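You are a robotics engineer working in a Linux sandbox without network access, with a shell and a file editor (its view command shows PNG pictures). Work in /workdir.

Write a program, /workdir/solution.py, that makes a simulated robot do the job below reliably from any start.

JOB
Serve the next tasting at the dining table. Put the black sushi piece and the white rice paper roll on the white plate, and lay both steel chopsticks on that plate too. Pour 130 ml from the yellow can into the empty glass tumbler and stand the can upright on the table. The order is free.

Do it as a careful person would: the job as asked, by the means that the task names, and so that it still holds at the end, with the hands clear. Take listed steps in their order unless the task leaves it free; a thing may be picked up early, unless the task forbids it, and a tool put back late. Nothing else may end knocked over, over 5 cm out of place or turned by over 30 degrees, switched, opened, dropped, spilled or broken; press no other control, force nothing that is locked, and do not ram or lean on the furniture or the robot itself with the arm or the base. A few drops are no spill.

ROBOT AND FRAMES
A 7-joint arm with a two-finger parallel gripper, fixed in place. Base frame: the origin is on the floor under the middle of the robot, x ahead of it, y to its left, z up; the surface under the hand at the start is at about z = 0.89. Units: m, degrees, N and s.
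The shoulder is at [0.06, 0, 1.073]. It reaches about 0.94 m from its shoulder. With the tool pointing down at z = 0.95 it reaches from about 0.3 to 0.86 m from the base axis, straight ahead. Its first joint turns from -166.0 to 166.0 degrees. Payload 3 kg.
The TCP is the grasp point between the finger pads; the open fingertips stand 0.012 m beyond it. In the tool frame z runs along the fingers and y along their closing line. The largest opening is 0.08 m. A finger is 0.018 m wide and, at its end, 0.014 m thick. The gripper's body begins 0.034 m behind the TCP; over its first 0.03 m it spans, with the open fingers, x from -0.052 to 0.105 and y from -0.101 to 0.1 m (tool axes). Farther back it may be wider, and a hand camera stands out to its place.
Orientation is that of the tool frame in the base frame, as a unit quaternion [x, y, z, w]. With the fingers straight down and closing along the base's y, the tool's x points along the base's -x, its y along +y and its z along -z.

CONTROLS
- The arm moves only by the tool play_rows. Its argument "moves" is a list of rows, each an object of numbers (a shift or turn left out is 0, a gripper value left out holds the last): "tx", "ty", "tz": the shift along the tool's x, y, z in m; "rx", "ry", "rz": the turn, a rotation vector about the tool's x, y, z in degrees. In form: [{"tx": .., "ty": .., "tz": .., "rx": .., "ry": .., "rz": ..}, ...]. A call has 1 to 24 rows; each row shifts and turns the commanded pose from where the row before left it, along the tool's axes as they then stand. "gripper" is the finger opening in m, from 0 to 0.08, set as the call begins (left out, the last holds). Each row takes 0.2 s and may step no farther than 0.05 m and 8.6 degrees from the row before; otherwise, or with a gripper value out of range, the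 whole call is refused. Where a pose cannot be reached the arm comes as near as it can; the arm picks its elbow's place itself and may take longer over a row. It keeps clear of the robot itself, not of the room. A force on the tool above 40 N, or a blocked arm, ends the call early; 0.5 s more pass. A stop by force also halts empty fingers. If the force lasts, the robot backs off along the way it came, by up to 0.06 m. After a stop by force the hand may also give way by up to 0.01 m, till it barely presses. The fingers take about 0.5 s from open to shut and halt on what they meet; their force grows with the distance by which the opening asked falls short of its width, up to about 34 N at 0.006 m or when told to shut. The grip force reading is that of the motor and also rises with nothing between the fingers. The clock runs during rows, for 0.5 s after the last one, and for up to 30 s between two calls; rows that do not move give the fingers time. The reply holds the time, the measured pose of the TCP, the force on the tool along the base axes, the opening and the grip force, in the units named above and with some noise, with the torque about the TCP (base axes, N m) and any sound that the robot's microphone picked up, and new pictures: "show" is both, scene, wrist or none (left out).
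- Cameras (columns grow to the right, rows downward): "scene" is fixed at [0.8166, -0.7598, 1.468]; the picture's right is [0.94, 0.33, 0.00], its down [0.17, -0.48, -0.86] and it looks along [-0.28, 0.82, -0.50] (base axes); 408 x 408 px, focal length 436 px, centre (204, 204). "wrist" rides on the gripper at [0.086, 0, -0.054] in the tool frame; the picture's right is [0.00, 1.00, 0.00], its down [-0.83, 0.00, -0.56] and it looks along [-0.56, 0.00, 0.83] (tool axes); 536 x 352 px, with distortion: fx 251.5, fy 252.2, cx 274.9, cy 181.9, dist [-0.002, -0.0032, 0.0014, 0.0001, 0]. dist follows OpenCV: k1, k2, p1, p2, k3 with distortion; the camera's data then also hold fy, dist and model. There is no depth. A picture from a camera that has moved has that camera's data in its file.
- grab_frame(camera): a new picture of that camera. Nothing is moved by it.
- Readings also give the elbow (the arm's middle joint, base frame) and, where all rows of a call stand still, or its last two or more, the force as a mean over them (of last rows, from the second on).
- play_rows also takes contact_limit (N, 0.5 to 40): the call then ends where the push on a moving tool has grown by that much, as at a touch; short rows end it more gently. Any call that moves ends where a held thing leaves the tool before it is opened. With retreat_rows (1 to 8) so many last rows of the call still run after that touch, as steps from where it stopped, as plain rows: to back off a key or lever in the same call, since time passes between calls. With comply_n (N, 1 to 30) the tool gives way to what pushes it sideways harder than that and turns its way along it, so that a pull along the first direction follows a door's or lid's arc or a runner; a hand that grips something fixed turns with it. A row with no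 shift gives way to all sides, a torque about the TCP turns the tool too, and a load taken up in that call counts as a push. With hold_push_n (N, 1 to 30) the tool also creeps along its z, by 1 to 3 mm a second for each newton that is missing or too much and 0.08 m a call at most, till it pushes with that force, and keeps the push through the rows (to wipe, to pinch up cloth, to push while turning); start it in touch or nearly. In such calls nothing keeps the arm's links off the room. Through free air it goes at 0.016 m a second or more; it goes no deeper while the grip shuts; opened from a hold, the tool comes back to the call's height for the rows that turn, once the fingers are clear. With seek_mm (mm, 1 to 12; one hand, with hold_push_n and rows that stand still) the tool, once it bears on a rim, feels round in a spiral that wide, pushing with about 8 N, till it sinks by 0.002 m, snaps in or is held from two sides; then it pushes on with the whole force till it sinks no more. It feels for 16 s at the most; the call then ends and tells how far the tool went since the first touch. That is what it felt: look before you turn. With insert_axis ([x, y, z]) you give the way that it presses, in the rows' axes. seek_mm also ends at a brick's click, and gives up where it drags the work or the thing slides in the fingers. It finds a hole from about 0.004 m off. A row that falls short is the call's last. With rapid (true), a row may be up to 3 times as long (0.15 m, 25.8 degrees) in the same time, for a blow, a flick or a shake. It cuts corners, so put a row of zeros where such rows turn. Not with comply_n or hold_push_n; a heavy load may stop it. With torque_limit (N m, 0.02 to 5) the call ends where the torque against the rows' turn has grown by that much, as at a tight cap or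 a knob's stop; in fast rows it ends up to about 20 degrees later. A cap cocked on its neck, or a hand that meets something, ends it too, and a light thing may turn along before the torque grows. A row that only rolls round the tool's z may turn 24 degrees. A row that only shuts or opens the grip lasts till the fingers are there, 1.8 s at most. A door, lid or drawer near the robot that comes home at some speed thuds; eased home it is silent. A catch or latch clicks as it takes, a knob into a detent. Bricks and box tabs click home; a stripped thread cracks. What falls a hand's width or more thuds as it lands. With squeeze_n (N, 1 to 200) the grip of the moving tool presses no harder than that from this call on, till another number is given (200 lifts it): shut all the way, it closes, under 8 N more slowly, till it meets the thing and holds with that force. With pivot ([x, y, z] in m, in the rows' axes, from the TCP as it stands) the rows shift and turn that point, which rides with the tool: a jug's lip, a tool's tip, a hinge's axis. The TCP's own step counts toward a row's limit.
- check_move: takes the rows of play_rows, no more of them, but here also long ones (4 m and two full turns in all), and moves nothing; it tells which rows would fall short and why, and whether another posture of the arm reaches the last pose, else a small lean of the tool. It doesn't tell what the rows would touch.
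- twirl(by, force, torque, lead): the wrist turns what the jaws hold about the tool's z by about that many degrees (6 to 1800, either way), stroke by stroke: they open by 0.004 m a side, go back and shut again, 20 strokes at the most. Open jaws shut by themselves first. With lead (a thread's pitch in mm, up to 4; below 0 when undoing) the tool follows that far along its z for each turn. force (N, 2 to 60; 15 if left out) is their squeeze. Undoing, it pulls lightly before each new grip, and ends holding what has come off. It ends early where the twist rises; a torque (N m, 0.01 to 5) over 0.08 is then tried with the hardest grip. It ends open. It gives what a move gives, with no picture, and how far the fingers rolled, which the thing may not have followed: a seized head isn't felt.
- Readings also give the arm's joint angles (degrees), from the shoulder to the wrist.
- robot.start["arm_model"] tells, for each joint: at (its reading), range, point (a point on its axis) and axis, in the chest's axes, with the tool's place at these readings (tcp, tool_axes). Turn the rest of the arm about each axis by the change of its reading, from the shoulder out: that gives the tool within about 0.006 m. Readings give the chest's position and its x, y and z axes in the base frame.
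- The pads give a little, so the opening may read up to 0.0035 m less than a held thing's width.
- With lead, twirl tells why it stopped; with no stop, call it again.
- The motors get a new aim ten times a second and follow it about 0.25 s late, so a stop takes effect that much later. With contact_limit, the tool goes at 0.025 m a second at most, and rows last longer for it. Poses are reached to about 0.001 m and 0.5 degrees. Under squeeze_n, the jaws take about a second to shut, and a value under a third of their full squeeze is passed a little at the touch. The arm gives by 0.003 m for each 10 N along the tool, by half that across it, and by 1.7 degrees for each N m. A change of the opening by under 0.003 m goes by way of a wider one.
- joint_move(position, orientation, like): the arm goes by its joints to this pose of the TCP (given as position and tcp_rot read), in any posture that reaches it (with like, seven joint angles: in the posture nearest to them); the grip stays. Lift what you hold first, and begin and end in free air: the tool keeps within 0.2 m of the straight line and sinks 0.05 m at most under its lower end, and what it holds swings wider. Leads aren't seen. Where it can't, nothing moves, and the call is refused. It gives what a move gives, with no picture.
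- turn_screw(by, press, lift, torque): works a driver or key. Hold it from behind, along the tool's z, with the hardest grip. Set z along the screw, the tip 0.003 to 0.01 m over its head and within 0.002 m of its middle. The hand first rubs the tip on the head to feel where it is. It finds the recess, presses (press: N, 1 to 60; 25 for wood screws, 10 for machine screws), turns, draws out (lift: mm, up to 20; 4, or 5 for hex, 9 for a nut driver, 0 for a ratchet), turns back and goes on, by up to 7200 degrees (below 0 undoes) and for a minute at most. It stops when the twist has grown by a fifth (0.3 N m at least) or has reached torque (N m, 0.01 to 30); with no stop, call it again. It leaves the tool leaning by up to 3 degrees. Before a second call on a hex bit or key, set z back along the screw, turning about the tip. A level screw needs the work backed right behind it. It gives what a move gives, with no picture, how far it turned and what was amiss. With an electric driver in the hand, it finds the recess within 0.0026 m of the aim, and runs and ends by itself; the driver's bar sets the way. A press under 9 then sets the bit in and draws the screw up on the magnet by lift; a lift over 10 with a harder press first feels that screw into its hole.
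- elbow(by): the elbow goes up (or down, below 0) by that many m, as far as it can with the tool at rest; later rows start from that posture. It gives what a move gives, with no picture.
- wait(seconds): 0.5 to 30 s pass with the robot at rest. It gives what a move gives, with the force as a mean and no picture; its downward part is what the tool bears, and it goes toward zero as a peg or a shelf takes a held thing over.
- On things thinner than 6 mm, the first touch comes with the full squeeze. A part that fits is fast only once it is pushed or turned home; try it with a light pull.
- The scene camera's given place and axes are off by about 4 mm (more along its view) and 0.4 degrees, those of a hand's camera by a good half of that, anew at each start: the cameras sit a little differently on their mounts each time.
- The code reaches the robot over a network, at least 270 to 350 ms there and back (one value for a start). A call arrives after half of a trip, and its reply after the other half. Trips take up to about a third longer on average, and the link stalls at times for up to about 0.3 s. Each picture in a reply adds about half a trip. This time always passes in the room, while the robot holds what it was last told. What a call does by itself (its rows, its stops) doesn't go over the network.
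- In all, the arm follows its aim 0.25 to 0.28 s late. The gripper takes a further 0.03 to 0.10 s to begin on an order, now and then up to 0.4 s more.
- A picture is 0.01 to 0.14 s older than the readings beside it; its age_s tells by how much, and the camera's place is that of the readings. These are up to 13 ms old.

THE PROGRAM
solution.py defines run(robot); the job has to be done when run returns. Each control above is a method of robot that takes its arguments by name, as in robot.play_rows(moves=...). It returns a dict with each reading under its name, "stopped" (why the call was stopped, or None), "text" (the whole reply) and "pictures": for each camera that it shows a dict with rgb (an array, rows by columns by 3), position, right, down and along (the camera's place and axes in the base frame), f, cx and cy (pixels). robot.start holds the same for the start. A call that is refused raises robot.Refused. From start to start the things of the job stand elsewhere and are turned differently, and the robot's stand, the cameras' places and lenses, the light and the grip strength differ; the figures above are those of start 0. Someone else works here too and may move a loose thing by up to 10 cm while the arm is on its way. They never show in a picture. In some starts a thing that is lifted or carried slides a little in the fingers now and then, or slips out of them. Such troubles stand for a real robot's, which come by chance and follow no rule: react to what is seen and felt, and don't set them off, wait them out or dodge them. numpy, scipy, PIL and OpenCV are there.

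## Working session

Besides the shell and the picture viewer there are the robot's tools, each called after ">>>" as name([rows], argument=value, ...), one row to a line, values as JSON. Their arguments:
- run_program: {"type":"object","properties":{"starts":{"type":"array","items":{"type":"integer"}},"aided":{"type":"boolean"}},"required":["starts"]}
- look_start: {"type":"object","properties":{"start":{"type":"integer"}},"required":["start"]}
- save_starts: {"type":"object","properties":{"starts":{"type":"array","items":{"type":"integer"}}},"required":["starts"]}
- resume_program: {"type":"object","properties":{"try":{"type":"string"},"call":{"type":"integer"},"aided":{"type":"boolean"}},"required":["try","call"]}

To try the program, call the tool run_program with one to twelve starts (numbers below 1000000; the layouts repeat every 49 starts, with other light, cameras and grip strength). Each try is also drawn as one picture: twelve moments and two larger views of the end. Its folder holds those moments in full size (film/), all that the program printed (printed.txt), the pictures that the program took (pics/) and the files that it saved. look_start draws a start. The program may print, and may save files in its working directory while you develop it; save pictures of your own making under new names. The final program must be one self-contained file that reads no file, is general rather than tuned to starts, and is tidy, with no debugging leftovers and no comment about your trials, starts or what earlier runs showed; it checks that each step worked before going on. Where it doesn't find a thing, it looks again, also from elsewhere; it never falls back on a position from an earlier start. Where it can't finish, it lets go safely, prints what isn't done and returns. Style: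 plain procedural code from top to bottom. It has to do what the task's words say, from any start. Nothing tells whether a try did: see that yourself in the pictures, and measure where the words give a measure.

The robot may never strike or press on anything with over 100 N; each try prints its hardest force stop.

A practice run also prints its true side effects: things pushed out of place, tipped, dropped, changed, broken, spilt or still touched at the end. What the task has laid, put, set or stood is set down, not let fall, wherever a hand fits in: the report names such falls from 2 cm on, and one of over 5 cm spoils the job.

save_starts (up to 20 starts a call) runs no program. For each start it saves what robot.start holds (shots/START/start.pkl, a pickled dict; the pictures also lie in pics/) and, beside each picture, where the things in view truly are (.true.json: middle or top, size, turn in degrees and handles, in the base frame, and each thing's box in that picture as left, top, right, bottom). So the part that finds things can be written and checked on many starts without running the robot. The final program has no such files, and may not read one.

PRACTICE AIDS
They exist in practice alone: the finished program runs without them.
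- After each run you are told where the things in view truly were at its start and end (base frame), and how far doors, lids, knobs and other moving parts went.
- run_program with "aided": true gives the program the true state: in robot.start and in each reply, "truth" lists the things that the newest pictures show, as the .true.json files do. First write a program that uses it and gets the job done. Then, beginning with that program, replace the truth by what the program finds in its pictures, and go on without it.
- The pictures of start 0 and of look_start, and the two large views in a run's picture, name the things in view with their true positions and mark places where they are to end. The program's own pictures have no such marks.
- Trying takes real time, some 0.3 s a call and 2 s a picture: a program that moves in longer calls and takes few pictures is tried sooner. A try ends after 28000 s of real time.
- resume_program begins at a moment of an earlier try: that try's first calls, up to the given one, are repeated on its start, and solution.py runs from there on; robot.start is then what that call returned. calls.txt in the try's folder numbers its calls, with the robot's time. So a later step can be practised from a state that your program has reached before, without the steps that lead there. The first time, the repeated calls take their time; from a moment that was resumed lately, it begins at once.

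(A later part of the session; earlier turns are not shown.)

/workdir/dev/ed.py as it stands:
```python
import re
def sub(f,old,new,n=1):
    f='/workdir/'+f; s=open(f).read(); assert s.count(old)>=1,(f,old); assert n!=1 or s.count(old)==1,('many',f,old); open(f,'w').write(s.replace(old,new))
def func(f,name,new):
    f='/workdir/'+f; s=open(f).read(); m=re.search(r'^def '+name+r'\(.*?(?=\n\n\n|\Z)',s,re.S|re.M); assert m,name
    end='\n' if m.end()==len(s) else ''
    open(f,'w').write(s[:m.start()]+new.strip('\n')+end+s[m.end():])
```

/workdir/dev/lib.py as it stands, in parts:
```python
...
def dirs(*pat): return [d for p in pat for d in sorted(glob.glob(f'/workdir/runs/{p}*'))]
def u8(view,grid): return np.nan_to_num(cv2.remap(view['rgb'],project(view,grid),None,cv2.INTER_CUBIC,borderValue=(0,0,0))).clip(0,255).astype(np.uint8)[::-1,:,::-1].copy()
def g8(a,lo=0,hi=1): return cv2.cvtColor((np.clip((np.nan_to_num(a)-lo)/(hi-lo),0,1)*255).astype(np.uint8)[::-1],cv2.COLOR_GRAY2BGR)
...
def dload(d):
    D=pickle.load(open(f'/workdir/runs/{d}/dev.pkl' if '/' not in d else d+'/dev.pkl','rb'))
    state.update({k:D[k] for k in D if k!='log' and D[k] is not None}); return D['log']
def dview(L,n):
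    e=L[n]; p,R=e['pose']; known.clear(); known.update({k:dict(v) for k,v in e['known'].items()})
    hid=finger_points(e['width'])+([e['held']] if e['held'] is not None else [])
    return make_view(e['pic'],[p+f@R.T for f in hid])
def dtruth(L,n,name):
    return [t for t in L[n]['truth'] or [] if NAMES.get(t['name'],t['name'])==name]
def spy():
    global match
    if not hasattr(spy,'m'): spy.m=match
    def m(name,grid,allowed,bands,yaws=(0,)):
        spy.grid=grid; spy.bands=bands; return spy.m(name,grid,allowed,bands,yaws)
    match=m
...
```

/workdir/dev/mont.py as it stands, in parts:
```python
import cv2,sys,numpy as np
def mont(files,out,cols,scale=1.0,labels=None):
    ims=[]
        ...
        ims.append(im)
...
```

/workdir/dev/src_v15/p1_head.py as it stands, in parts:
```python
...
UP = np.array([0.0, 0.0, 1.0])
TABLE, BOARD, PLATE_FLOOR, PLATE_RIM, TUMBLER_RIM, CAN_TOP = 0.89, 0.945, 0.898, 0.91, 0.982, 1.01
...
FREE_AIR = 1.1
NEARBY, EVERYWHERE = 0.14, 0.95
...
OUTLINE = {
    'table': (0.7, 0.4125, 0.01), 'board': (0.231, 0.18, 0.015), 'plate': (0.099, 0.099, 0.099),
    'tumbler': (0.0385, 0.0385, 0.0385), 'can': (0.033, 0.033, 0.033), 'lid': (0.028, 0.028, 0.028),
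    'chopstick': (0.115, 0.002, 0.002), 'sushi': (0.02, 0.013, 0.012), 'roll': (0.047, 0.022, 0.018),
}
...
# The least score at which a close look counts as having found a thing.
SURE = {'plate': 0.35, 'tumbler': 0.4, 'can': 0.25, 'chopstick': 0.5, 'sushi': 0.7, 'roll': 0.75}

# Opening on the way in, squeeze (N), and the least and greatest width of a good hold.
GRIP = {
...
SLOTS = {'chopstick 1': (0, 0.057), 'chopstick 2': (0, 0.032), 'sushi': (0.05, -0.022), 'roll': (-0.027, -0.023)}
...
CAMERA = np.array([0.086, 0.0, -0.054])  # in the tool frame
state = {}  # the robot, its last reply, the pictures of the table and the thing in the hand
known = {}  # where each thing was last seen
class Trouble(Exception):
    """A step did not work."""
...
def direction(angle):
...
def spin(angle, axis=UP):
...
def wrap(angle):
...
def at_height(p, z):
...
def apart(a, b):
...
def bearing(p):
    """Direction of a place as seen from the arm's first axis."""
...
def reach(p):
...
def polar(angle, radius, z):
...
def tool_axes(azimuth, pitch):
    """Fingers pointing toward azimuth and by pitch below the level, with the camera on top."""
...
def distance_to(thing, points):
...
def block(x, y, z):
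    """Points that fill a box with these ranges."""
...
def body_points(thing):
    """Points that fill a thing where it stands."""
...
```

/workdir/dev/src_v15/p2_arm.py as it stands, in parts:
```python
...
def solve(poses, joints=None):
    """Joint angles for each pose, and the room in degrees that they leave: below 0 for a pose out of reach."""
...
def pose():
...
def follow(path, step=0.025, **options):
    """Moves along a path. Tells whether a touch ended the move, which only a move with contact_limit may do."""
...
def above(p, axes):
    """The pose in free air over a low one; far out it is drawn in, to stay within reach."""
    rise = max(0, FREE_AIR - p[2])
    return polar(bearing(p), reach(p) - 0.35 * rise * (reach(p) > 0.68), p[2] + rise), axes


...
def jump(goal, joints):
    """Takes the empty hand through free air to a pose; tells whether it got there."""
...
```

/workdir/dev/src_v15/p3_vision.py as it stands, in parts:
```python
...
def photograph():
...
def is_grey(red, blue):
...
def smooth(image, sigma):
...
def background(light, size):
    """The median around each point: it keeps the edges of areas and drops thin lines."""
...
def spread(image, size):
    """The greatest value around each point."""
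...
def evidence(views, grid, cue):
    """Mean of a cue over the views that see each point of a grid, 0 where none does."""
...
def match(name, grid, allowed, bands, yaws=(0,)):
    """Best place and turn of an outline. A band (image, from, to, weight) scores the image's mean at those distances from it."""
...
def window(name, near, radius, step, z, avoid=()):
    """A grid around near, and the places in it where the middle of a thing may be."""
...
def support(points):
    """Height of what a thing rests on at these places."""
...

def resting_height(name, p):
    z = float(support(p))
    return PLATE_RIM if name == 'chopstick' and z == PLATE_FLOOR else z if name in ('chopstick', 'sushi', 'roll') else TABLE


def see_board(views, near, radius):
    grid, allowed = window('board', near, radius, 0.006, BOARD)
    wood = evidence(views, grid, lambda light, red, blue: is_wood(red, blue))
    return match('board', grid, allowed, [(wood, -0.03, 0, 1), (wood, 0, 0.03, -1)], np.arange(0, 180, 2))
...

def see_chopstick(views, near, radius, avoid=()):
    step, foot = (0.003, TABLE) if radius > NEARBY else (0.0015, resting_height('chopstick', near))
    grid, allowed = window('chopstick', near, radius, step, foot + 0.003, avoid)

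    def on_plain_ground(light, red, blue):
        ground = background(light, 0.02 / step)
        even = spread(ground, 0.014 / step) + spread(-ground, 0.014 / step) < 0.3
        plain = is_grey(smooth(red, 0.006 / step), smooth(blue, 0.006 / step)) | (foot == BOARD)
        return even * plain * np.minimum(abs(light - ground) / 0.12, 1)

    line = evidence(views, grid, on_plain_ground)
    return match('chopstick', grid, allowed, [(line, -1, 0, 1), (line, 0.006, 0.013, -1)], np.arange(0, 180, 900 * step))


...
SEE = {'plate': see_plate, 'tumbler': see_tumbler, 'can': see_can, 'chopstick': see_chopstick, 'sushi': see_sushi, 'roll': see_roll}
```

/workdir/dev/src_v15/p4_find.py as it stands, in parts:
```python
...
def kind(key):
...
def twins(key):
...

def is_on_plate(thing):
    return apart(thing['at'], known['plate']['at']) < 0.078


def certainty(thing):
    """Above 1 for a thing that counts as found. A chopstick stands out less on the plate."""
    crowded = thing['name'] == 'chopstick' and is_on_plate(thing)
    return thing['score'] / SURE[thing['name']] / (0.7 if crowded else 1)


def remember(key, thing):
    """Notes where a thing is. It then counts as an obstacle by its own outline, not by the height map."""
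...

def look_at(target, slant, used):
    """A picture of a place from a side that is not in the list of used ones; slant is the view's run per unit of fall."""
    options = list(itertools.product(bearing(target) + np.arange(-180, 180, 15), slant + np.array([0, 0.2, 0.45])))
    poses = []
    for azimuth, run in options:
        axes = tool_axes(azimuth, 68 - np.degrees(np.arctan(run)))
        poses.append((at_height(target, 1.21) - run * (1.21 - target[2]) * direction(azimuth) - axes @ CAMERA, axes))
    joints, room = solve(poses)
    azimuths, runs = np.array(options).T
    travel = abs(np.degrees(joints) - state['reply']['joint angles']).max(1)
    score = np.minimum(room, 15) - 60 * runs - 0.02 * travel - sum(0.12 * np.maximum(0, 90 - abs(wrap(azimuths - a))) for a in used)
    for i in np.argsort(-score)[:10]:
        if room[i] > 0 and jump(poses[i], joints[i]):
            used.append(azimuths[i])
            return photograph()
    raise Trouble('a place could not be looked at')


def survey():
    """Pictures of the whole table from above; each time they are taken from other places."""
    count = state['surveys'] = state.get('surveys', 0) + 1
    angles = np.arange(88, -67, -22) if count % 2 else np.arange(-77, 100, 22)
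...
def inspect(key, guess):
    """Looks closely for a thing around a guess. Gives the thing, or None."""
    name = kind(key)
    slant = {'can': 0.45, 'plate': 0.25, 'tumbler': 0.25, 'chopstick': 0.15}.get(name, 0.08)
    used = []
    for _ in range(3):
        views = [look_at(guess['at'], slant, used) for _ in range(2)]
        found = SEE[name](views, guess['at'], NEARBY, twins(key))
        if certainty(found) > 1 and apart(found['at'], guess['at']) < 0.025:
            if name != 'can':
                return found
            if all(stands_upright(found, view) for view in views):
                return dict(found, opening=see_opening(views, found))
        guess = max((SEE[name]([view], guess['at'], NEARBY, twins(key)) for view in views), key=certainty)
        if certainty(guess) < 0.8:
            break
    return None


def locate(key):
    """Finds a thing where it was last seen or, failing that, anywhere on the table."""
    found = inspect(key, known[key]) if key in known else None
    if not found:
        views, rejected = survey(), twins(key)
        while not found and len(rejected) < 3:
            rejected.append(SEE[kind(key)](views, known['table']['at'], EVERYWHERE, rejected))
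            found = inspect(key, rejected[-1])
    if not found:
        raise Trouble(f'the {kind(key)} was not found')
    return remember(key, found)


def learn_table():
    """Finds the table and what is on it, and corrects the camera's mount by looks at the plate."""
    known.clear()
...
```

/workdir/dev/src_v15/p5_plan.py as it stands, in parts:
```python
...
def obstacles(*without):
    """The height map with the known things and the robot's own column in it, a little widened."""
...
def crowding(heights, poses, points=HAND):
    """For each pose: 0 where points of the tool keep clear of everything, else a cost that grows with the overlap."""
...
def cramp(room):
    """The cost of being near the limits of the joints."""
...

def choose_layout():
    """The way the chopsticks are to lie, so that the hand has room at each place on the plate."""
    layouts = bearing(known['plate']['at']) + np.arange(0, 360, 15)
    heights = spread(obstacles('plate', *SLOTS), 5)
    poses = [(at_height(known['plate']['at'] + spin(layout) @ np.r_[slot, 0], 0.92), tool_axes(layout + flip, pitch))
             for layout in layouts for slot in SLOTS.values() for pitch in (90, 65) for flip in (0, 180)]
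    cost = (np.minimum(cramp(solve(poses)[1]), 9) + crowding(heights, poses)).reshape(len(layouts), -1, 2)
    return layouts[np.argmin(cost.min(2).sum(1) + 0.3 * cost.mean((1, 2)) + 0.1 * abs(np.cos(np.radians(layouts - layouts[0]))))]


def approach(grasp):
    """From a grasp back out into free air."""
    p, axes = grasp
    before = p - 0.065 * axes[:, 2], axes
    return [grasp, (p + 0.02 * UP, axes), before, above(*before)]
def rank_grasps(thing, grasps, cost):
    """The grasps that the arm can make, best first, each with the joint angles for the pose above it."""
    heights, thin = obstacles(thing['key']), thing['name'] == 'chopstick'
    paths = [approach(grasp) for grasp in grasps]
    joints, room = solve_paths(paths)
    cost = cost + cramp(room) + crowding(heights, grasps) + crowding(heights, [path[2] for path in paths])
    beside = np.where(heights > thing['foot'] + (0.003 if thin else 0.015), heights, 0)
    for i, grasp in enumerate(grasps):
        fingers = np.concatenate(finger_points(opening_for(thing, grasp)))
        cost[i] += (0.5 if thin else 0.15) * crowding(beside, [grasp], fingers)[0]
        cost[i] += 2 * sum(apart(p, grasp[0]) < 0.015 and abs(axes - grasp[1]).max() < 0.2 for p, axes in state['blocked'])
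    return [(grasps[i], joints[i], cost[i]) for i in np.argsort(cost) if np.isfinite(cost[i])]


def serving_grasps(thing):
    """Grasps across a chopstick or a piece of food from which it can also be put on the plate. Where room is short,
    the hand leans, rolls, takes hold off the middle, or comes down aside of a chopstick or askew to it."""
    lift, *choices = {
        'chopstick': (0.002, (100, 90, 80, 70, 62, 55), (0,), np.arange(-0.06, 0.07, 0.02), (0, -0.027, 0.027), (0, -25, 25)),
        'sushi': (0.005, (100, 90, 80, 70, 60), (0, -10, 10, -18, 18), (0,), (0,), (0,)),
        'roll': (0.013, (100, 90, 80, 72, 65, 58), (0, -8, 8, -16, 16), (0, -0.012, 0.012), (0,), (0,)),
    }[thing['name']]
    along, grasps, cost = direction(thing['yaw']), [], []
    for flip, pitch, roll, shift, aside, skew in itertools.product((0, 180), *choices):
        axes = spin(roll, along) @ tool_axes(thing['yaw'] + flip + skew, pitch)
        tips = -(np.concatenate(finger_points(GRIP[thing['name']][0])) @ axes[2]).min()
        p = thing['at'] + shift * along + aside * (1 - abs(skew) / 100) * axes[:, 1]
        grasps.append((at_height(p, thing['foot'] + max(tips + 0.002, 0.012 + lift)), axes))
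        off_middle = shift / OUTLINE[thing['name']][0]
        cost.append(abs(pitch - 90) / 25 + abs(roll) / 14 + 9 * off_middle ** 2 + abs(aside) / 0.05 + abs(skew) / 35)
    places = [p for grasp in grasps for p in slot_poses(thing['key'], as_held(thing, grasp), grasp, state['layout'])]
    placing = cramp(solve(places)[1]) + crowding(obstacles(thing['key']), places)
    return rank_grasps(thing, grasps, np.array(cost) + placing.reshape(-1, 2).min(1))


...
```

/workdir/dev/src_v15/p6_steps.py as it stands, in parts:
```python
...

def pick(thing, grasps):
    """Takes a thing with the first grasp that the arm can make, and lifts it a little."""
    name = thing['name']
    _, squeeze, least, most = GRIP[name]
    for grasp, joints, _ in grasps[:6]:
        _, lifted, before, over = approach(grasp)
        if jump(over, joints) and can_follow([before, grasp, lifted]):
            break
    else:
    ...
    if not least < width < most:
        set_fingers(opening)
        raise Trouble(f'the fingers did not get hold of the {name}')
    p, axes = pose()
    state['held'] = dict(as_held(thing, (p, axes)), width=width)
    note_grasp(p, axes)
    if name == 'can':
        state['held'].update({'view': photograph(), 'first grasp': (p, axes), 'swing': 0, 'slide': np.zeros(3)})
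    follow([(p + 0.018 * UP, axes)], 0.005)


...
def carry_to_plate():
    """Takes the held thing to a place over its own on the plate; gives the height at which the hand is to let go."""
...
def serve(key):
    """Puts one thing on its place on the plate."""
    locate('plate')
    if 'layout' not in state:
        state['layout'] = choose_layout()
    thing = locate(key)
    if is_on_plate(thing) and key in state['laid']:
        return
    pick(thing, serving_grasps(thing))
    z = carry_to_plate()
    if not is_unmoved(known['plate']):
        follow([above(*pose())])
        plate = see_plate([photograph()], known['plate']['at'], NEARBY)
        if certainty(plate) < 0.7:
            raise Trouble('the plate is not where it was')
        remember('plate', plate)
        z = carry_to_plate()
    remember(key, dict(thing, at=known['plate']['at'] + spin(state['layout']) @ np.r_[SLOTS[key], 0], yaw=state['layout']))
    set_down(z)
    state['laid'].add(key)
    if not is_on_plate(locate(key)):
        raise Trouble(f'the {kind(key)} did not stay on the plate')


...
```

View /workdir/dev/m1.png

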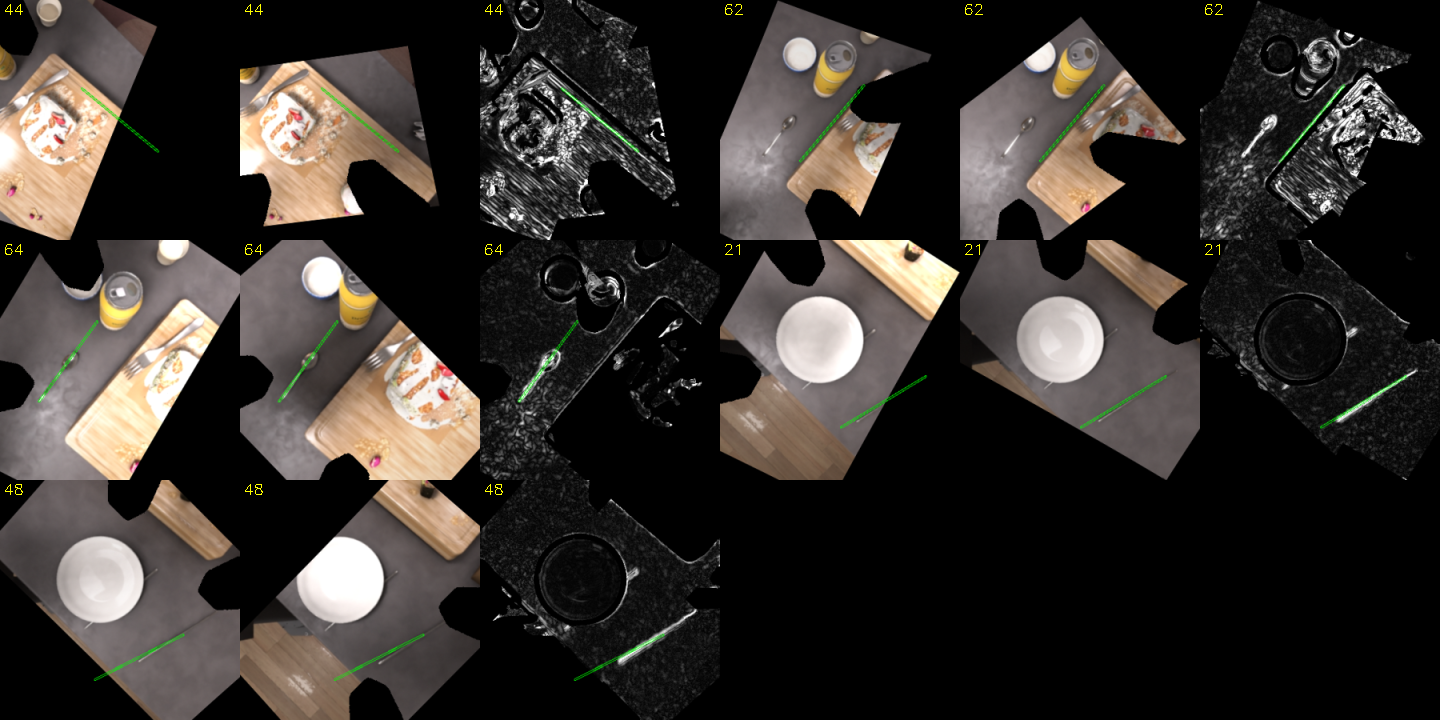

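```bash
cd /workdir; cat > dev/e40.py <<'E'
exec(open('dev/ed.py').read())
func('src/p3_vision.py','see_chopstick','''
def fit_chopstick(views, near, radius, avoid, foot):
    """The best chopstick that lies at one height. On the table, a part of it may be hidden under the rim of the plate."""
    step = 0.003 if radius > NEARBY else 0.0015
    grid, allowed = window('chopstick', near, radius, step, foot + 0.003, avoid)

    def on_plain_ground(light, red, blue):
        ground = background(light, 0.02 / step)
        even = spread(ground, 0.014 / step) + spread(-ground, 0.014 / step) < 0.3
        plain = is_grey(smooth(red, 0.006 / step), smooth(blue, 0.006 / step)) | (foot == BOARD)
        return even * plain * np.minimum(abs(light - ground) / 0.12, 1)

    def is_hidden(points):
        return (distance_to(known['plate'], points) < 0.006) & (foot == TABLE and radius <= NEARBY)

    allowed &= (foot == TABLE) | (support(grid) == min(foot, PLATE_FLOOR if foot < BOARD else BOARD))
    line = evidence(views, grid, on_plain_ground)
    line *= abs(distance_to(known['board'], grid) + 0.01) > (0.02 if foot == BOARD else 0.01)  # its edge and groove
    for thing in avoid:
        line *= distance_to(thing, grid) > 0.005
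    under_rim = UNSEEN * (apart(grid, known['plate']['at']) > 0.045) - np.maximum(line - 0.2, 0)
    bands = [(np.where(is_hidden(grid), under_rim, line), -1, 0, 1), (line * ~is_hidden(grid), 0.006, 0.013, -1)]
    found = match('chopstick', grid, allowed, bands, np.arange(0, 180, 900 * step))
    hidden = min(0.75, is_hidden(body_points(dict(found, foot=foot))).mean())
    return dict(found, score=(found['score'] - UNSEEN * hidden) / (1 - hidden))


def see_chopstick(views, near, radius, avoid=()):
    feet = [TABLE]
    if radius <= NEARBY:
        feet += [PLATE_RIM] * (distance_to(known['plate'], near) < radius) + [BOARD] * (support(near) == BOARD)
    return max((fit_chopstick(views, near, radius, avoid, foot) for foot in feet), key=certainty)
'''.replace("[PLATE_RIM] * (distance_to(known['plate'], near) < radius) + [BOARD] * (support(near) == BOARD)","[PLATE_RIM] * int(distance_to(known['plate'], near) < radius) + [BOARD] * int(support(near) == BOARD)"))
sub('src/p1_head.py',"""'sushi': 0.7, 'roll': 0.75}
""","""'sushi': 0.7, 'roll': 0.75}
UNSEEN = 0.25  # the score of a stretch of chopstick that the plate may hide
""")
func('src/p3_vision.py','resting_height','''
def resting_height(name, p):
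    """Height of the foot of a thing with its middle at p. A chopstick lies across the plate's rim, or under it."""
    z = float(support(p))
    if name == 'chopstick' and z == PLATE_FLOOR:
        return PLATE_RIM if p[2] > PLATE_FLOOR else TABLE
    return z if name in ('chopstick', 'sushi', 'roll') else TABLE
''')
func('src/p4_find.py','is_on_plate','''
def is_on_plate(thing):
    return apart(thing['at'], known['plate']['at']) < 0.078 and thing['at'][2] > PLATE_FLOOR


def is_covered(thing):
    """Whether a chopstick reaches under the rim of the plate."""
    under = distance_to(thing, known['plate']['at']) < OUTLINE['plate'][0]
    return under and thing['name'] == 'chopstick' and thing['foot'] == TABLE
''')
E
python dev/e40.py
cat > dev/t_reg2.py <<'E'
exec(open('dev/lib.py').read())
import re
from multiprocessing import Pool
def one(d):
    L=dload(d); out=[]
    txt=open(d+'/log.txt').read()
    for m in re.finditer(r'see_chopstick \[2v n(\d+)\] \w+ \[\s*(\S+)\s+(\S+)\s*\] yaw (\S+) sc (\S+)\n(.*)',txt):
        n=int(m[1])
        views=[dview(L,n-1),dview(L,n)]; old=np.array([float(m[2]),float(m[3]),0.9])
        k=re.search(r'locate (chopstick \d)',txt[m.start():]); key=k[1] if k else 'chopstick 1'
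        near=known[key]['at'] if key in known and apart(known[key]['at'],old)<0.14 else old
        r=see_chopstick(views,near,NEARBY,twins(key))
        t=dtruth(L,n,'chopstick'); e=min([apart(np.array(x['centre']),r['at']) for x in t] or [-1]); e0=min([apart(np.array(x['centre']),old) for x in t] or [-1])
        out.append(f"n{n} {m[5]}>{r['score']:.2f}{'P' if r['at'][2]>.9 else 'T'} e{e0*1000:.0f}>{e*1000:.0f}")
    return d[-11:],' | '.join(out[:12])
with Pool(2) as p:
    for r in p.imap(one,[d for d in dirs(*sys.argv[1:]) if os.path.exists(d+'/dev.pkl')]): print(*r)
E
time python dev/t_reg2.py 031 029
```

```text
Still running in the background as job /tmp/bash_jobs.1000/90bbdaf12d40 (pid 8713).
```

```bash
cd /workdir; cat /tmp/bash_jobs.1000/90bbdaf12d40/stdout /tmp/bash_jobs.1000/90bbdaf12d40/stderr; cat /tmp/bash_jobs.1000/90bbdaf12d40/rc; ps aux | grep t_reg2 | head; grep -n "def fit_chopstick" -A32 src/p3_vision.py | head -50
```

```text
031_start51 n14 0.78>0.78T e1>1 | n19 0.77>0.77T e3>3 | n21 0.81>0.81T e3>1 | n25 0.60>0.60P e2>2 | n29 0.77>0.77T e1>1 | n33 0.58>0.58P e2>2 | n75 0.56>0.57P e2>2 | n79 0.54>0.54P e4>4
031_start57 n14 0.79>0.79T e11>11 | n18 0.41>0.41P e35>35 | n20 0.48>0.48P e34>34 | n22 0.48>0.48P e37>37 | n33 0.34>0.35T e234>231 | n35 0.37>0.38T e254>223 | n37 0.43>0.31T e238>239 | n39 0.13>0.15T e453>463 | n43 0.41>0.41P e37>37 | n45 0.46>0.46P e2>2 | n49 0.83>0.83T e2>2 | n53 0.64>0.64P e27>27
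031_start58 n14 0.80>0.80T e9>9 | n18 0.62>0.62P e1>1 | n22 0.75>0.75T e3>3 | n27 0.74>0.74T e5>5 | n31 0.63>0.63P e3>3 | n73 0.55>0.55P e1>1 | n77 0.59>0.59P e7>7
031_start60 n14 0.80>0.80T e1>1 | n21 0.50>0.43T e51>2 | n23 0.33>0.35T e131>130 | n34 0.38>0.26P e590>501 | n36 0.30>0.32T e552>512 | n38 0.35>0.33T e522>539 | n40 0.40>0.40T e539>543 | n42 0.33>0.35T e535>535 | n44 0.62>0.26P e557>544 | n48 0.22>0.38T e93>3 | n50 0.34>0.33T e132>59 | n60 0.33>0.33T e540>540
031_start67 n14 0.73>0.73T e2>2 | n19 0.81>0.81T e1>1 | n21 0.75>0.75T e3>0 | n25 0.51>0.51P e6>6 | n29 0.74>0.74T e1>1 | n33 0.51>0.51P e5>5 | n75 0.47>0.47P e4>4 | n79 0.47>0.47P e4>5
031_start72 n14 0.82>0.82T e7>7 | n18 0.63>0.63P e3>3 | n22 0.70>0.70T e2>2 | n26 0.64>0.64P e3>3 | n70 0.57>0.57P e2>2 | n74 0.56>0.56P e3>3
031_start75 n14 0.79>0.79T e3>3 | n18 0.57>0.57P e1>1 | n22 0.76>0.76T e0>0 | n26 0.59>0.60P e2>2 | n67 0.51>0.51P e2>2 | n71 0.59>0.59P e1>1
031_start83 n14 0.76>0.76T e2>2 | n18 0.63>0.53P e24>2 | n20 0.39>0.48P e31>1 | n22 0.52>0.53P e2>1 | n33 0.36>0.40T e479>452 | n35 0.35>0.35T e448>437 | n37 0.41>0.29T e485>465 | n39 0.36>0.36T e442>442 | n43 0.52>0.52P e2>2 | n47 0.81>0.81T e2>2 | n51 0.58>0.58P e2>2 | n93 0.45>0.45P e1>1
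029_start21 n14 0.78>0.78T e3>3 | n18 0.58>0.58P e4>4 | n22 0.64>0.64T e2>2 | n27 0.63>0.63T e2>2 | n29 0.83>0.84T e5>4 | n33 0.58>0.58P e5>5 | n78 0.52>0.52P e5>5 | n82 0.57>0.57P e5>5
029_start54 n14 0.77>0.77T e1>1 | n19 0.76>0.76T e4>4 | n21 0.77>0.75T e4>4 | n25 0.56>0.56P e4>4 | n29 0.70>0.70T e1>1 | n33 0.57>0.57P e2>2 | n75 0.50>0.50P e1>1 | n79 0.58>0.58P e1>1
029_start59 n14 0.83>0.83T e1>1 | n18 0.59>0.59P e3>3 | n22 0.81>0.81T e1>1 | n26 0.56>0.56P e4>4 | n68 0.56>0.56P e1>1 | n72 0.51>0.51P e2>2
029_start64 n14 0.78>0.78T e4>4 | n18 0.50>0.50P e1>1 | n22 0.71>0.71T e11>11 | n26 0.65>0.65P e16>16 | n28 0.54>0.54P e22>22 | n70 0.49>0.49P e2>1 | n74 0.52>0.52P e23>23
029_start66 n14 0.71>0.71T e2>1 | n18 0.49>0.49P e3>3 | n22 0.59>0.59T e3>3 | n26 0.51>0.51P e3>3 | n69 0.44>0.44P e45>45 | n71 0.52>0.53P e4>4 | n75 0.50>0.50P e29>29 | n77 0.62>0.62P e3>3 | n79 0.57>0.58P e2>2
029_start69 n14 0.82>0.82T e4>4 | n18 0.55>0.55P e2>2 | n22 0.71>0.71T e4>4 | n26 0.62>0.62P e1>1 | n69 0.48>0.49P e2>2 | n73 0.56>0.56P e0>0

real	17m21.330s
user	33m12.213s
sys	0m21.057s
0
agent     8855  0.0  0.0   4320  2644 ?        S    08:00   0:00 grep t_reg2
191:def fit_chopstick(views, near, radius, avoid, foot):
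192-    """The best chopstick that lies at one height. On the table, a part of it may be hidden under the rim of the plate."""
193-    step = 0.003 if radius > NEARBY else 0.0015
194-    grid, allowed = window('chopstick', near, radius, step, foot + 0.003, avoid)
195-
196-    def on_plain_ground(light, red, blue):
197-        ground = background(light, 0.02 / step)
198-        even = spread(ground, 0.014 / step) + spread(-ground, 0.014 / step) < 0.3
199-        plain = is_grey(smooth(red, 0.006 / step), smooth(blue, 0.006 / step)) | (foot == BOARD)
200-        return even * plain * np.minimum(abs(light - ground) / 0.12, 1)
201-
202-    def is_hidden(points):
203-        return (distance_to(known['plate'], points) < 0.006) & (foot == TABLE and radius <= NEARBY)
204-
205-    allowed &= (foot == TABLE) | (support(grid) == min(foot, PLATE_FLOOR if foot < BOARD else BOARD))
206-    line = evidence(views, grid, on_plain_ground)
207-    line *= abs(distance_to(known['board'], grid) + 0.01) > (0.02 if foot == BOARD else 0.01)  # its edge and groove
208-    for thing in avoid:
209-        line *= distance_to(thing, grid) > 0.005
210-    under_rim = UNSEEN * (apart(grid, known['plate']['at']) > 0.045) - np.maximum(line - 0.2, 0)
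211-    bands = [(np.where(is_hidden(grid), under_rim, line), -1, 0, 1), (line * ~is_hidden(grid), 0.006, 0.013, -1)]
212-    found = match('chopstick', grid, allowed, bands, np.arange(0, 180, 900 * step))
213-    hidden = min(0.75, is_hidden(body_points(dict(found, foot=foot))).mean())
214-    return dict(found, score=(found['score'] - UNSEEN * hidden) / (1 - hidden))
215-
216-
217-def see_chopstick(views, near, radius, avoid=()):
218-    feet = [TABLE]
219-    if radius <= NEARBY:
220-        feet += [PLATE_RIM] * int(distance_to(known['plate'], near) < radius) + [BOARD] * int(support(near) == BOARD)
221-    return max((fit_chopstick(views, near, radius, avoid, foot) for foot in feet), key=certainty)
222-
223-
```

```bash
cd /workdir; cat > dev/t_cov.py <<'E'
exec(open('dev/lib.py').read())
L=dload('031_start60'); spy()
ims=[];lab=[]
from scipy.ndimage import map_coordinates
for n in (21,48,23,50):
    V=[dview(L,n-1),dview(L,n)]
    t0=time.time(); r=fit_chopstick(V,np.array([.626,0,.893]),NEARBY,[known['chopstick 2']],TABLE); 
    print(n,r,time.time()-t0, known['chopstick 2']['at'],known['chopstick 2']['yaw'],[ (t['centre'],t['yaw']) for t in dtruth(L,n,'chopstick')])
    g=spy.grid; s=np.linspace(-.125,.125,26); P=r['at']+s[:,None]*direction(r['yaw']); ij=((P-g[0,0])[:,:2]/.0015)
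    print(map_coordinates(cv2.blur(spy.bands[0][0].astype(np.float32),(3,3)),[ij[:,1],ij[:,0]],order=1).round(2)); print(distance_to(known['plate'],P).round(3))
    ims+=[cv2.resize(u8(V[0],g),(480,480)),cv2.resize(u8(V[1],g),(480,480)),cv2.resize(g8(spy.bands[0][0]),(480,480))]; lab+=[str(n)]*3
mont(ims,'dev/m1.png',6,0.6,lab)
E
time python dev/t_cov.py
```

```text
21 {'name': 'chopstick', 'score': np.float64(0.4119487795909908), 'at': array([0.6265, 0.0005, 0.893 ]), 'yaw': 39.150000000000006} 5.068913698196411 [ 0.7627 -0.0896  0.893 ] 32.400000000000006 [([0.766, -0.091, 0.893], 33.0), ([0.625, -0.001, 0.893], -141.0)]
[0.09 0.71 0.91 0.   0.24 0.25 0.25 0.25 0.25 0.25 0.25 0.25 0.25 0.25 0.25 0.25 0.25 0.25 0.25 0.25 0.16 0.48 0.73 0.88 0.63 0.1 ]
[ 0.036  0.027  0.019  0.011  0.003 -0.005 -0.012 -0.018 -0.024 -0.028 -0.032 -0.034 -0.034 -0.033 -0.031 -0.027 -0.022 -0.016 -0.01  -0.002  0.005  0.013  0.022  0.03   0.039  0.048]
48 {'name': 'chopstick', 'score': np.float64(0.37839246829644385), 'at': array([0.6278, 0.0008, 0.893 ]), 'yaw': 39.150000000000006} 5.168792963027954 [ 0.7627 -0.0896  0.893 ] 32.400000000000006 [([0.766, -0.091, 0.893], 33.0), ([0.625, -0.001, 0.893], -141.0)]
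[0.17 0.8  0.91 0.   0.25 0.25 0.25 0.25 0.25 0.25 0.25 0.25 0.25 0.25 0.25 0.25 0.25 0.25 0.25 0.25 0.08 0.78 0.71 0.6  0.47 0.07]
[ 0.036  0.027  0.018  0.01   0.003 -0.005 -0.012 -0.018 -0.023 -0.028 -0.031 -0.033 -0.033 -0.032 -0.03  -0.026 -0.021 -0.015 -0.008 -0.001  0.007  0.015  0.023  0.031  0.04   0.049]
23 {'name': 'chopstick', 'score': np.float64(0.6011575273527537), 'at': array([0.6292, 0.0001, 0.893 ]), 'yaw': 37.800000000000004} 5.011165142059326 [ 0.7627 -0.0896  0.893 ] 32.400000000000006 [([0.766, -0.091, 0.893], 33.0), ([0.625, -0.001, 0.893], -141.0)]
[0.44 0.66 0.89 0.91 0.25 0.25 0.25 0.25 0.25 0.25 0.25 0.25 0.25 0.25 0.25 0.25 0.25 0.25 0.25 0.25 0.64 0.89 0.94 0.99 0.22 0.18]
[ 0.034  0.025  0.017  0.009  0.001 -0.006 -0.013 -0.019 -0.024 -0.028 -0.031 -0.032 -0.032 -0.031 -0.028 -0.024 -0.019 -0.013 -0.006  0.001  0.009  0.017  0.025  0.034  0.043  0.052]
50 {'name': 'chopstick', 'score': np.float64(0.5250388279395177), 'at': array([ 0.6278, -0.0009,  0.893 ]), 'yaw': 37.800000000000004} 5.548400402069092 [ 0.7627 -0.0896  0.893 ] 32.400000000000006 [([0.766, -0.091, 0.893], 33.0), ([0.625, -0.001, 0.893], -141.0)]
[0.43 0.48 0.85 0.75 0.25 0.25 0.25 0.25 0.25 0.25 0.25 0.25 0.25 0.25 0.25 0.25 0.25 0.25 0.25 0.25 0.59 0.83 0.94 0.95 0.34 0.2 ]
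[ 0.036  0.027  0.019  0.011  0.003 -0.004 -0.011 -0.017 -0.023 -0.027 -0.03  -0.032 -0.032 -0.031 -0.028 -0.024 -0.019 -0.014 -0.007  0.     0.008  0.016  0.024  0.032  0.041  0.05 ]
real	0m24.411s
user	0m22.584s
sys	0m0.843s
```

View /workdir/dev/m1.png

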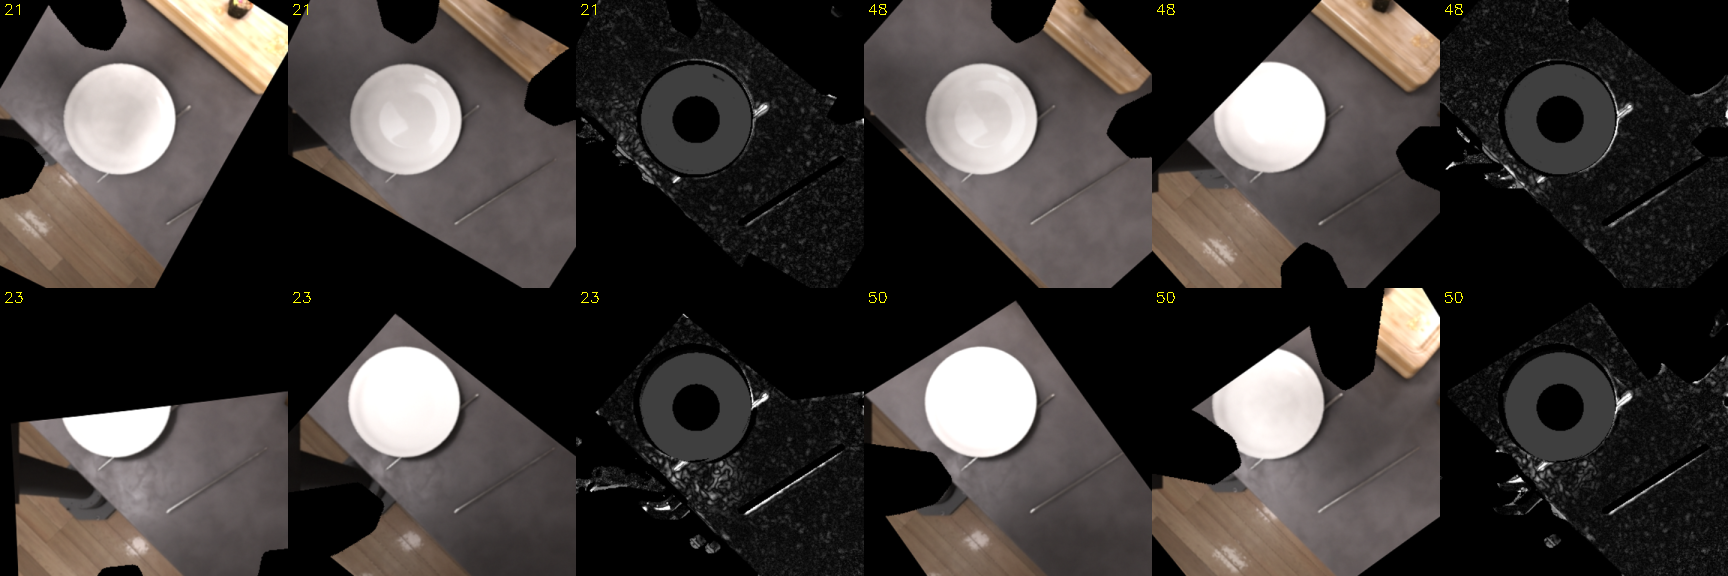

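```bash
cd /workdir; cat > dev/e41.py <<'E'
exec(open('dev/ed.py').read())
func('src/p3_vision.py','fit_chopstick','''
def fit_chopstick(views, near, radius, avoid, under):
    """The best chopstick on a support of one height. On the table, the rim of the plate may hide a part of it."""
    step = 0.003 if radius > NEARBY else 0.0015
    grid, allowed = window('chopstick', near, radius, step, (PLATE_RIM if under == PLATE_FLOOR else under) + 0.003, avoid)
    allowed &= (support(grid) == under) | (under == TABLE)

    def on_plain_ground(light, red, blue):
        ground = background(light, 0.02 / step)
        even = spread(ground, 0.014 / step) + spread(-ground, 0.014 / step) < 0.3
        plain = is_grey(smooth(red, 0.006 / step), smooth(blue, 0.006 / step)) | (under == BOARD)
        return even * plain * np.minimum(abs(light - ground) / 0.12, 1)

    def is_hidden(points):
        return (distance_to(known['plate'], points) < 0.01) & (under == TABLE and radius <= NEARBY)

    line = evidence(views, grid, on_plain_ground)
    line *= abs(distance_to(known['board'], grid) + 0.01) > (0.02 if under == BOARD else 0.01)  # its edge and groove
    for thing in avoid:
        line *= distance_to(thing, grid) > 0.008
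    below_rim = UNSEEN * (apart(grid, known['plate']['at']) > 0.045) - np.maximum(line - 0.2, 0)
    bands = [(np.where(is_hidden(grid), below_rim, line), -1, 0, 1), (line * ~is_hidden(grid), 0.006, 0.013, -1)]
    found = match('chopstick', grid, allowed, bands, np.arange(0, 180, 900 * step))
    hidden = is_hidden(found['at'] + np.outer(np.linspace(-0.115, 0.115, 100), direction(found['yaw']))).mean()
    return dict(found, score=(found['score'] - UNSEEN * hidden) / max(1 - hidden, 0.25))
''')
func('src/p3_vision.py','see_chopstick','''
def see_chopstick(views, near, radius, avoid=()):
    supports = {TABLE} if radius > NEARBY else {TABLE, float(support(near))}
    if distance_to(known['plate'], near) < radius <= NEARBY:
        supports.add(PLATE_FLOOR)
    return max((fit_chopstick(views, near, radius, avoid, under) for under in supports), key=certainty)
''')
E
python dev/e41.py
cat > dev/t_null.py <<'E'
exec(open('dev/lib.py').read())
cv2.setNumThreads(1)
from multiprocessing import Pool
def one(d):
    L=dload(d); V=[dview(L,11),dview(L,12)]
    av=[dict(name='chopstick',at=np.array(t['centre']),yaw=t['yaw']) for t in dtruth(L,12,'chopstick')]
    r=fit_chopstick(V,known['plate']['at'],0.09,av,TABLE); r1=fit_chopstick(V[:1],known['plate']['at'],0.09,av,TABLE)
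    return d[-11:],round(r['score'],2),round(r1['score'],2)
L=dload('031_start60')
for n in (21,48,23,50):
    V=[dview(L,n-1),dview(L,n)]
    r=fit_chopstick(V,np.array([.626,0,.893]),0.05,[known['chopstick 2']],TABLE); print(n,r)
with Pool(2) as p:
    for r in p.imap(one,[d for d in dirs(*sys.argv[1:]) if os.path.exists(d+'/dev.pkl')]): print(*r,flush=True)
E
time OMP_NUM_THREADS=1 python dev/t_null.py 031 029 024 019
```

```text
21 {'name': 'chopstick', 'score': np.float64(0.5062476033389773), 'at': array([0.6264, 0.0005, 0.893 ]), 'yaw': 39.150000000000006}
48 {'name': 'chopstick', 'score': np.float64(0.4681159367219687), 'at': array([0.6278, 0.0009, 0.893 ]), 'yaw': 39.150000000000006}
23 {'name': 'chopstick', 'score': np.float64(0.5390347880230528), 'at': array([0.6291, 0.0002, 0.893 ]), 'yaw': 37.800000000000004}
50 {'name': 'chopstick', 'score': np.float64(0.5918164334704519), 'at': array([0.628 , 0.0012, 0.893 ]), 'yaw': 39.150000000000006}
031_start51 0.13 0.4
031_start57 0.04 0.09
031_start58 0.05 0.09
031_start60 0.11 0.3
031_start67 0.07 0.15
031_start72 0.11 0.2
031_start75 0.04 0.21
031_start83 0.22 0.39
029_start21 0.12 0.38
029_start54 0.07 0.1
029_start59 0.06 0.07
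029_start64 0.1 0.23
029_start66 0.25 0.46
029_start69 0.09 0.18
024_start14 0.26 0.32
024_start21 0.27 0.55
024_start23 0.09 0.21
024_start27 0.29 0.2multiprocessing.pool.RemoteTraceback: 
"""
Traceback (most recent call last):
  File "/workdir/dev/t_null.py", line 7, in one
    r=fit_chopstick(V,known['plate']['at'],0.09,av,TABLE); r1=fit_chopstick(V[:1],known['plate']['at'],0.09,av,TABLE)
                      ~~~~~^^^^^^^^^
KeyError: 'plate'
"""

The above exception was the direct cause of the following exception:

Traceback (most recent call last):
  File "/workdir/dev/t_null.py", line 14, in <module>
    for r in p.imap(one,[d for d in dirs(*sys.argv[1:]) if os.path.exists(d+'/dev.pkl')]): print(*r,flush=True)
             ~~~~~~^^^^^^^^^^^^^^^^^^^^^^^^^^^^^^^^^^^^^^^^^^^^^^^^^^^^^^^^^^^^^^^^^^^^^^
KeyError: 'plate'

real	1m46.892s
user	2m55.264s
sys	0m19.836s
```

```bash
cd /workdir; cat > dev/e42.py <<'E'
exec(open('dev/ed.py').read())
func('src/p4_find.py','is_covered','''
def is_covered(thing):
    """Whether a thing is a chopstick that reaches under the rim of the plate."""
    low = thing['name'] == 'chopstick' and thing['at'][2] < PLATE_FLOOR
    return low and distance_to(thing, known['plate']['at']) < OUTLINE['plate'][0]
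''')
func('src/p4_find.py','certainty','''
def certainty(thing):
    """Above 1 for a thing that counts as found. A chopstick stands out less on the plate or under it."""
    on_top = thing['name'] == 'chopstick' and is_on_plate(thing)
    return thing['score'] / SURE[thing['name']] / (0.7 if on_top else 0.85 if is_covered(thing) else 1)
''')
sub('src/p4_find.py',"""        found = SEE[name](views, guess['at'], NEARBY, twins(key))
        if certainty(found) > 1 and apart(found['at'], guess['at']) < 0.025:""",
"""        radius = 0.045 if name == 'chopstick' and is_on_plate(guess) else NEARBY
        found = SEE[name](views, guess['at'], radius, twins(key))
        if certainty(found) > 1 and apart(found['at'], guess['at']) < 0.025:""")
func('src/p5_plan.py','choose_layout','''
def choose_layout():
    """The way the chopsticks are to lie, so that their ends are free and the hand has room at each place on the plate."""
    plate = known['plate']['at']
    layouts = bearing(plate) + np.arange(0, 360, 15)
    heights = spread(obstacles('plate', *SLOTS), 5)
    poses = [(at_height(plate + spin(layout) @ np.r_[slot, 0], 0.92), tool_axes(layout + flip, pitch))
             for layout in layouts for slot in SLOTS.values() for pitch in (90, 65) for flip in (0, 180)]
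    hand = (np.minimum(cramp(solve(poses)[1]), 9) + crowding(heights, poses)).reshape(len(layouts), -1, 2)
    chopsticks = block((-0.115, 0.115), (SLOTS['chopstick 2'][1], SLOTS['chopstick 1'][1]), (0, 0))
    ends = crowding(heights, [(plate, spin(layout)) for layout in layouts], chopsticks)
    radial = abs(np.cos(np.radians(layouts - layouts[0])))
    return layouts[np.argmin(hand.min(2).sum(1) + 0.3 * hand.mean((1, 2)) + 0.3 * ends + 0.1 * radial)]
''')
sub('src/p5_plan.py',"""    lift, *choices = {
        'chopstick': (0.002, (100, 90, 80, 70, 62, 55), (0,), np.arange(-0.06, 0.07, 0.02), (0, -0.027, 0.027), (0, -25, 25)),""",
"""    shifts = np.linspace(-0.108, 0.108, 13) if is_covered(thing) else np.linspace(-0.06, 0.06, 7)
    lift, *choices = {
        'chopstick': (0.002, (100, 90, 80, 70, 62, 55), (0,), shifts, (0, -0.027, 0.027), (0, -25, 25)),""")
sub('src/p5_plan.py',"""        cost[i] += 2 * sum(apart""","""        if is_covered(thing):
            tips = grasp[0] + fingers[fingers[:, 2] > -0.02] @ grasp[1].T
            cost[i] += max(0, 0.005 - distance_to(known['plate'], tips).min()) / 0.0003
        cost[i] += 2 * sum(apart""")
sub('src/p6_steps.py',"""def pick(thing, grasps):""","""def draw_out(chopstick):
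    \"\"\"Drags the held chopstick over the table, straight away from the plate, till the rim no longer covers it.\"\"\"
    (p, axes), plate, points = pose(), known['plate']['at'], body_points(chopstick)
    nearest = points[np.argmin(apart(points, plate))]
    away = at_height(nearest - plate, 0) / apart(nearest, plate)
    follow([(p + 0.002 * UP + away * (0.012 - distance_to(known['plate'], nearest)), axes)], 0.003, contact_limit=3)


def pick(thing, grasps):""")
sub('src/p6_steps.py',"""    follow([(p + 0.018 * UP, axes)], 0.005)
""","""    if is_covered(thing):
        draw_out(thing)
    follow([(pose()[0] + 0.018 * UP, axes)], 0.005)
""")
sub('src/p6_steps.py',"""    if 'layout' not in state:
        state['layout'] = choose_layout()
    thing = locate(key)""","""    if not state['laid']:
        state['layout'] = choose_layout()
    thing = locate(key)""")
sub('src/p6_steps.py',"""        remember('plate', plate)
        z = carry_to_plate()""","""        remember('plate', plate)
        if not state['laid']:
            state['layout'] = choose_layout()
        z = carry_to_plate()""")
E
python dev/e42.py; cat dev/exp_*.py | head -60; ls dev/exp_*; sed -n 48,56p runs/031_start60/calls.txt | cut -c1-200
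```

```text
def run(robot):
    state.update(robot=robot, reply=robot.start, held=None, mount=np.zeros(6), blocked=[], doubted=[], laid=set())
    def rep(tag):
        r = robot.grab_frame(camera='wrist')
        t = [t for t in r.get('truth') or [] if 'chop' in t['name']]
        p, axes = pose()
        print(tag, p, state['reply']['gripper_width'], state['reply']['finger_force'], state['reply']['ft_force'], [(((x['centre'] - p) @ axes * 1000).round(), x['yaw'], x['centre'][2]) for x in t], state['reply']['stopped'])
    rep('start')
    for w in STEPS:
        r = call('play_rows', moves=[{}], gripper=w, squeeze_n=12)
        print(r['text'][-300:].replace('\n', ' | ') if r['stopped'] else '', end='')
        rep(w)
    call('play_rows', moves=[{}] * 2); rep('end')


def truth_can():
    r = call('grab_frame', camera='wrist')
    t = [t for t in r['truth'] if t['name'] == 'sparkling water can']
    if not t:
        r = call('grab_frame', camera='scene')
        t = [t for t in r['truth'] if t['name'] == 'sparkling water can']
    return t[0]


def say(*a):
    print(*a, file=open('log.txt', 'a'))


def run(robot):
    state.update(robot=robot, reply=robot.start, held=None, mount=np.zeros(6), blocked=[], doubted=[], laid=set())
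    learn_arm(robot.start)
    can = [t for t in robot.start['truth'] if t['name'] == 'sparkling water can'][0]
    home = np.array(can['centre'])
    az0, last = PLAN[min(PLAN, key=lambda k: apart(np.array(k), home[:2]))]
    az0 += bearing(home)
    g = can_grasp(home, az0); over = approach(g)[3]
    jump(over, solve([over])[0][0])
    follow([approach(g)[2]])
    for short, depth, pitch, corner, offset in TRIALS:
        can = truth_can()
        if can['tilt'] > 3: say('fell'); return
        c = np.array(can['centre'])
        rels = (180 / 14 if corner else 0) + np.arange(14) * 360 / 14
        az = can['yaw'] - rels; az = az[np.argmin(abs(wrap(az - az0)))]
        p, axes = at_height(c, CAN_TOP - depth / 1000) - short / 1000 * direction(az), tool_axes(az, pitch)
        follow([(p - 0.06 * axes[:, 2], axes)], 0.015)
        follow([(p + 0 * UP, axes)], 0.01)
        f0 = state['reply']['ft_force']
        w = set_fingers(0, squeeze_n=24)
        ff = state['reply']['finger_force']
        q = at_height(home, p[2] + 0.03)
        follow([(at_height(p, q[2]), axes), (q, axes)], 0.008)
        t = truth_can(); c0 = (np.array(t['centre']) - pose()[0]) @ pose()[1] * 1000
        hinge = direction(az + offset + 90)
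        follow([(q, spin(a, hinge) @ axes) for a in np.arange(3, 61, 3)])
        out = []
        for sq in (24, 20, 17, 14, 12, 10, 8):
            call('play_rows', moves=[{}] * 12, gripper=0.0, squeeze_n=sq)
            t = truth_can(); c1 = (np.array(t['centre']) - pose()[0]) @ pose()[1] * 1000
dev/exp_aside.py
dev/exp_can.py
dev/exp_can2.py
dev/exp_can3.py
dev/exp_can4.py
dev/exp_close.py
dev/exp_slip.py
dev/exp_stick.py
dev/exp_weigh.py
48 130.2 s play_rows
49 131.5 s play_rows
50 134.2 s play_rows
51 135.5 s play_rows
52 136.8 s play_rows
53 139.1 s joint_move
54 139.4 s grab_frame
55 142.1 s joint_move
56 142.5 s grab_frame
```

```bash
cd /workdir; cat > dev/e43.py <<'E'
exec(open('dev/ed.py').read())
func('src/p4_find.py','locate','''
def locate(key):
    """Finds a thing where it was last seen or, failing that, anywhere on the table or close around the plate."""
    found = inspect(key, known[key]) if key in known else None
    if not found:
        views, rejected = survey(), twins(key)
        while not found and len(rejected) < 3:
            rejected.append(SEE[kind(key)](views, known['table']['at'], EVERYWHERE, rejected))
            found = inspect(key, rejected[-1])
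    if not found and key in SLOTS:
        found = inspect(key, known['plate'])
    if not found:
        raise Trouble(f'the {kind(key)} was not found')
    return remember(key, found)
''')
sub('src/p2_arm.py',"""    rise = max(0, FREE_AIR - p[2])
    return polar(bearing(p), reach(p) - 0.35 * rise * (reach(p) > 0.68), p[2] + rise), axes""","""    climb = max(0, FREE_AIR - p[2])
    return polar(bearing(p), reach(p) - 0.35 * climb * (reach(p) > 0.68), p[2] + climb), axes""")
func('src/p4_find.py','look_at','''
def look_at(target, slant, used):
    """A picture of a place, from a side that is not in the list of used ones.
    Slant is the least run of the line of sight for each unit of its fall."""
    options = list(itertools.product(bearing(target) + np.arange(-180, 180, 15), slant + np.array([0, 0.2, 0.45])))
    poses = []
    for azimuth, slope in options:
        axes = tool_axes(azimuth, 68 - np.degrees(np.arctan(slope)))
        eye = at_height(target, 1.21) - slope * (1.21 - target[2]) * direction(azimuth)
        poses.append((eye - axes @ CAMERA, axes))
    joints, room = solve(poses)
    azimuths, slopes = np.array(options).T
    travel = abs(np.degrees(joints) - state['reply']['joint angles']).max(1)
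    sameness = sum(np.maximum(0, 90 - abs(wrap(azimuths - azimuth))) for azimuth in used)
    score = np.minimum(room, 15) - 60 * slopes - 0.02 * travel - 0.12 * sameness
    for i in np.argsort(-score)[:10]:
        if room[i] > 0 and jump(poses[i], joints[i]):
            used.append(azimuths[i])
            return photograph()
    raise Trouble('a place could not be looked at')
''')
E
python dev/e43.py; bash dev/build.sh
```

```text
1451 solution.py
```

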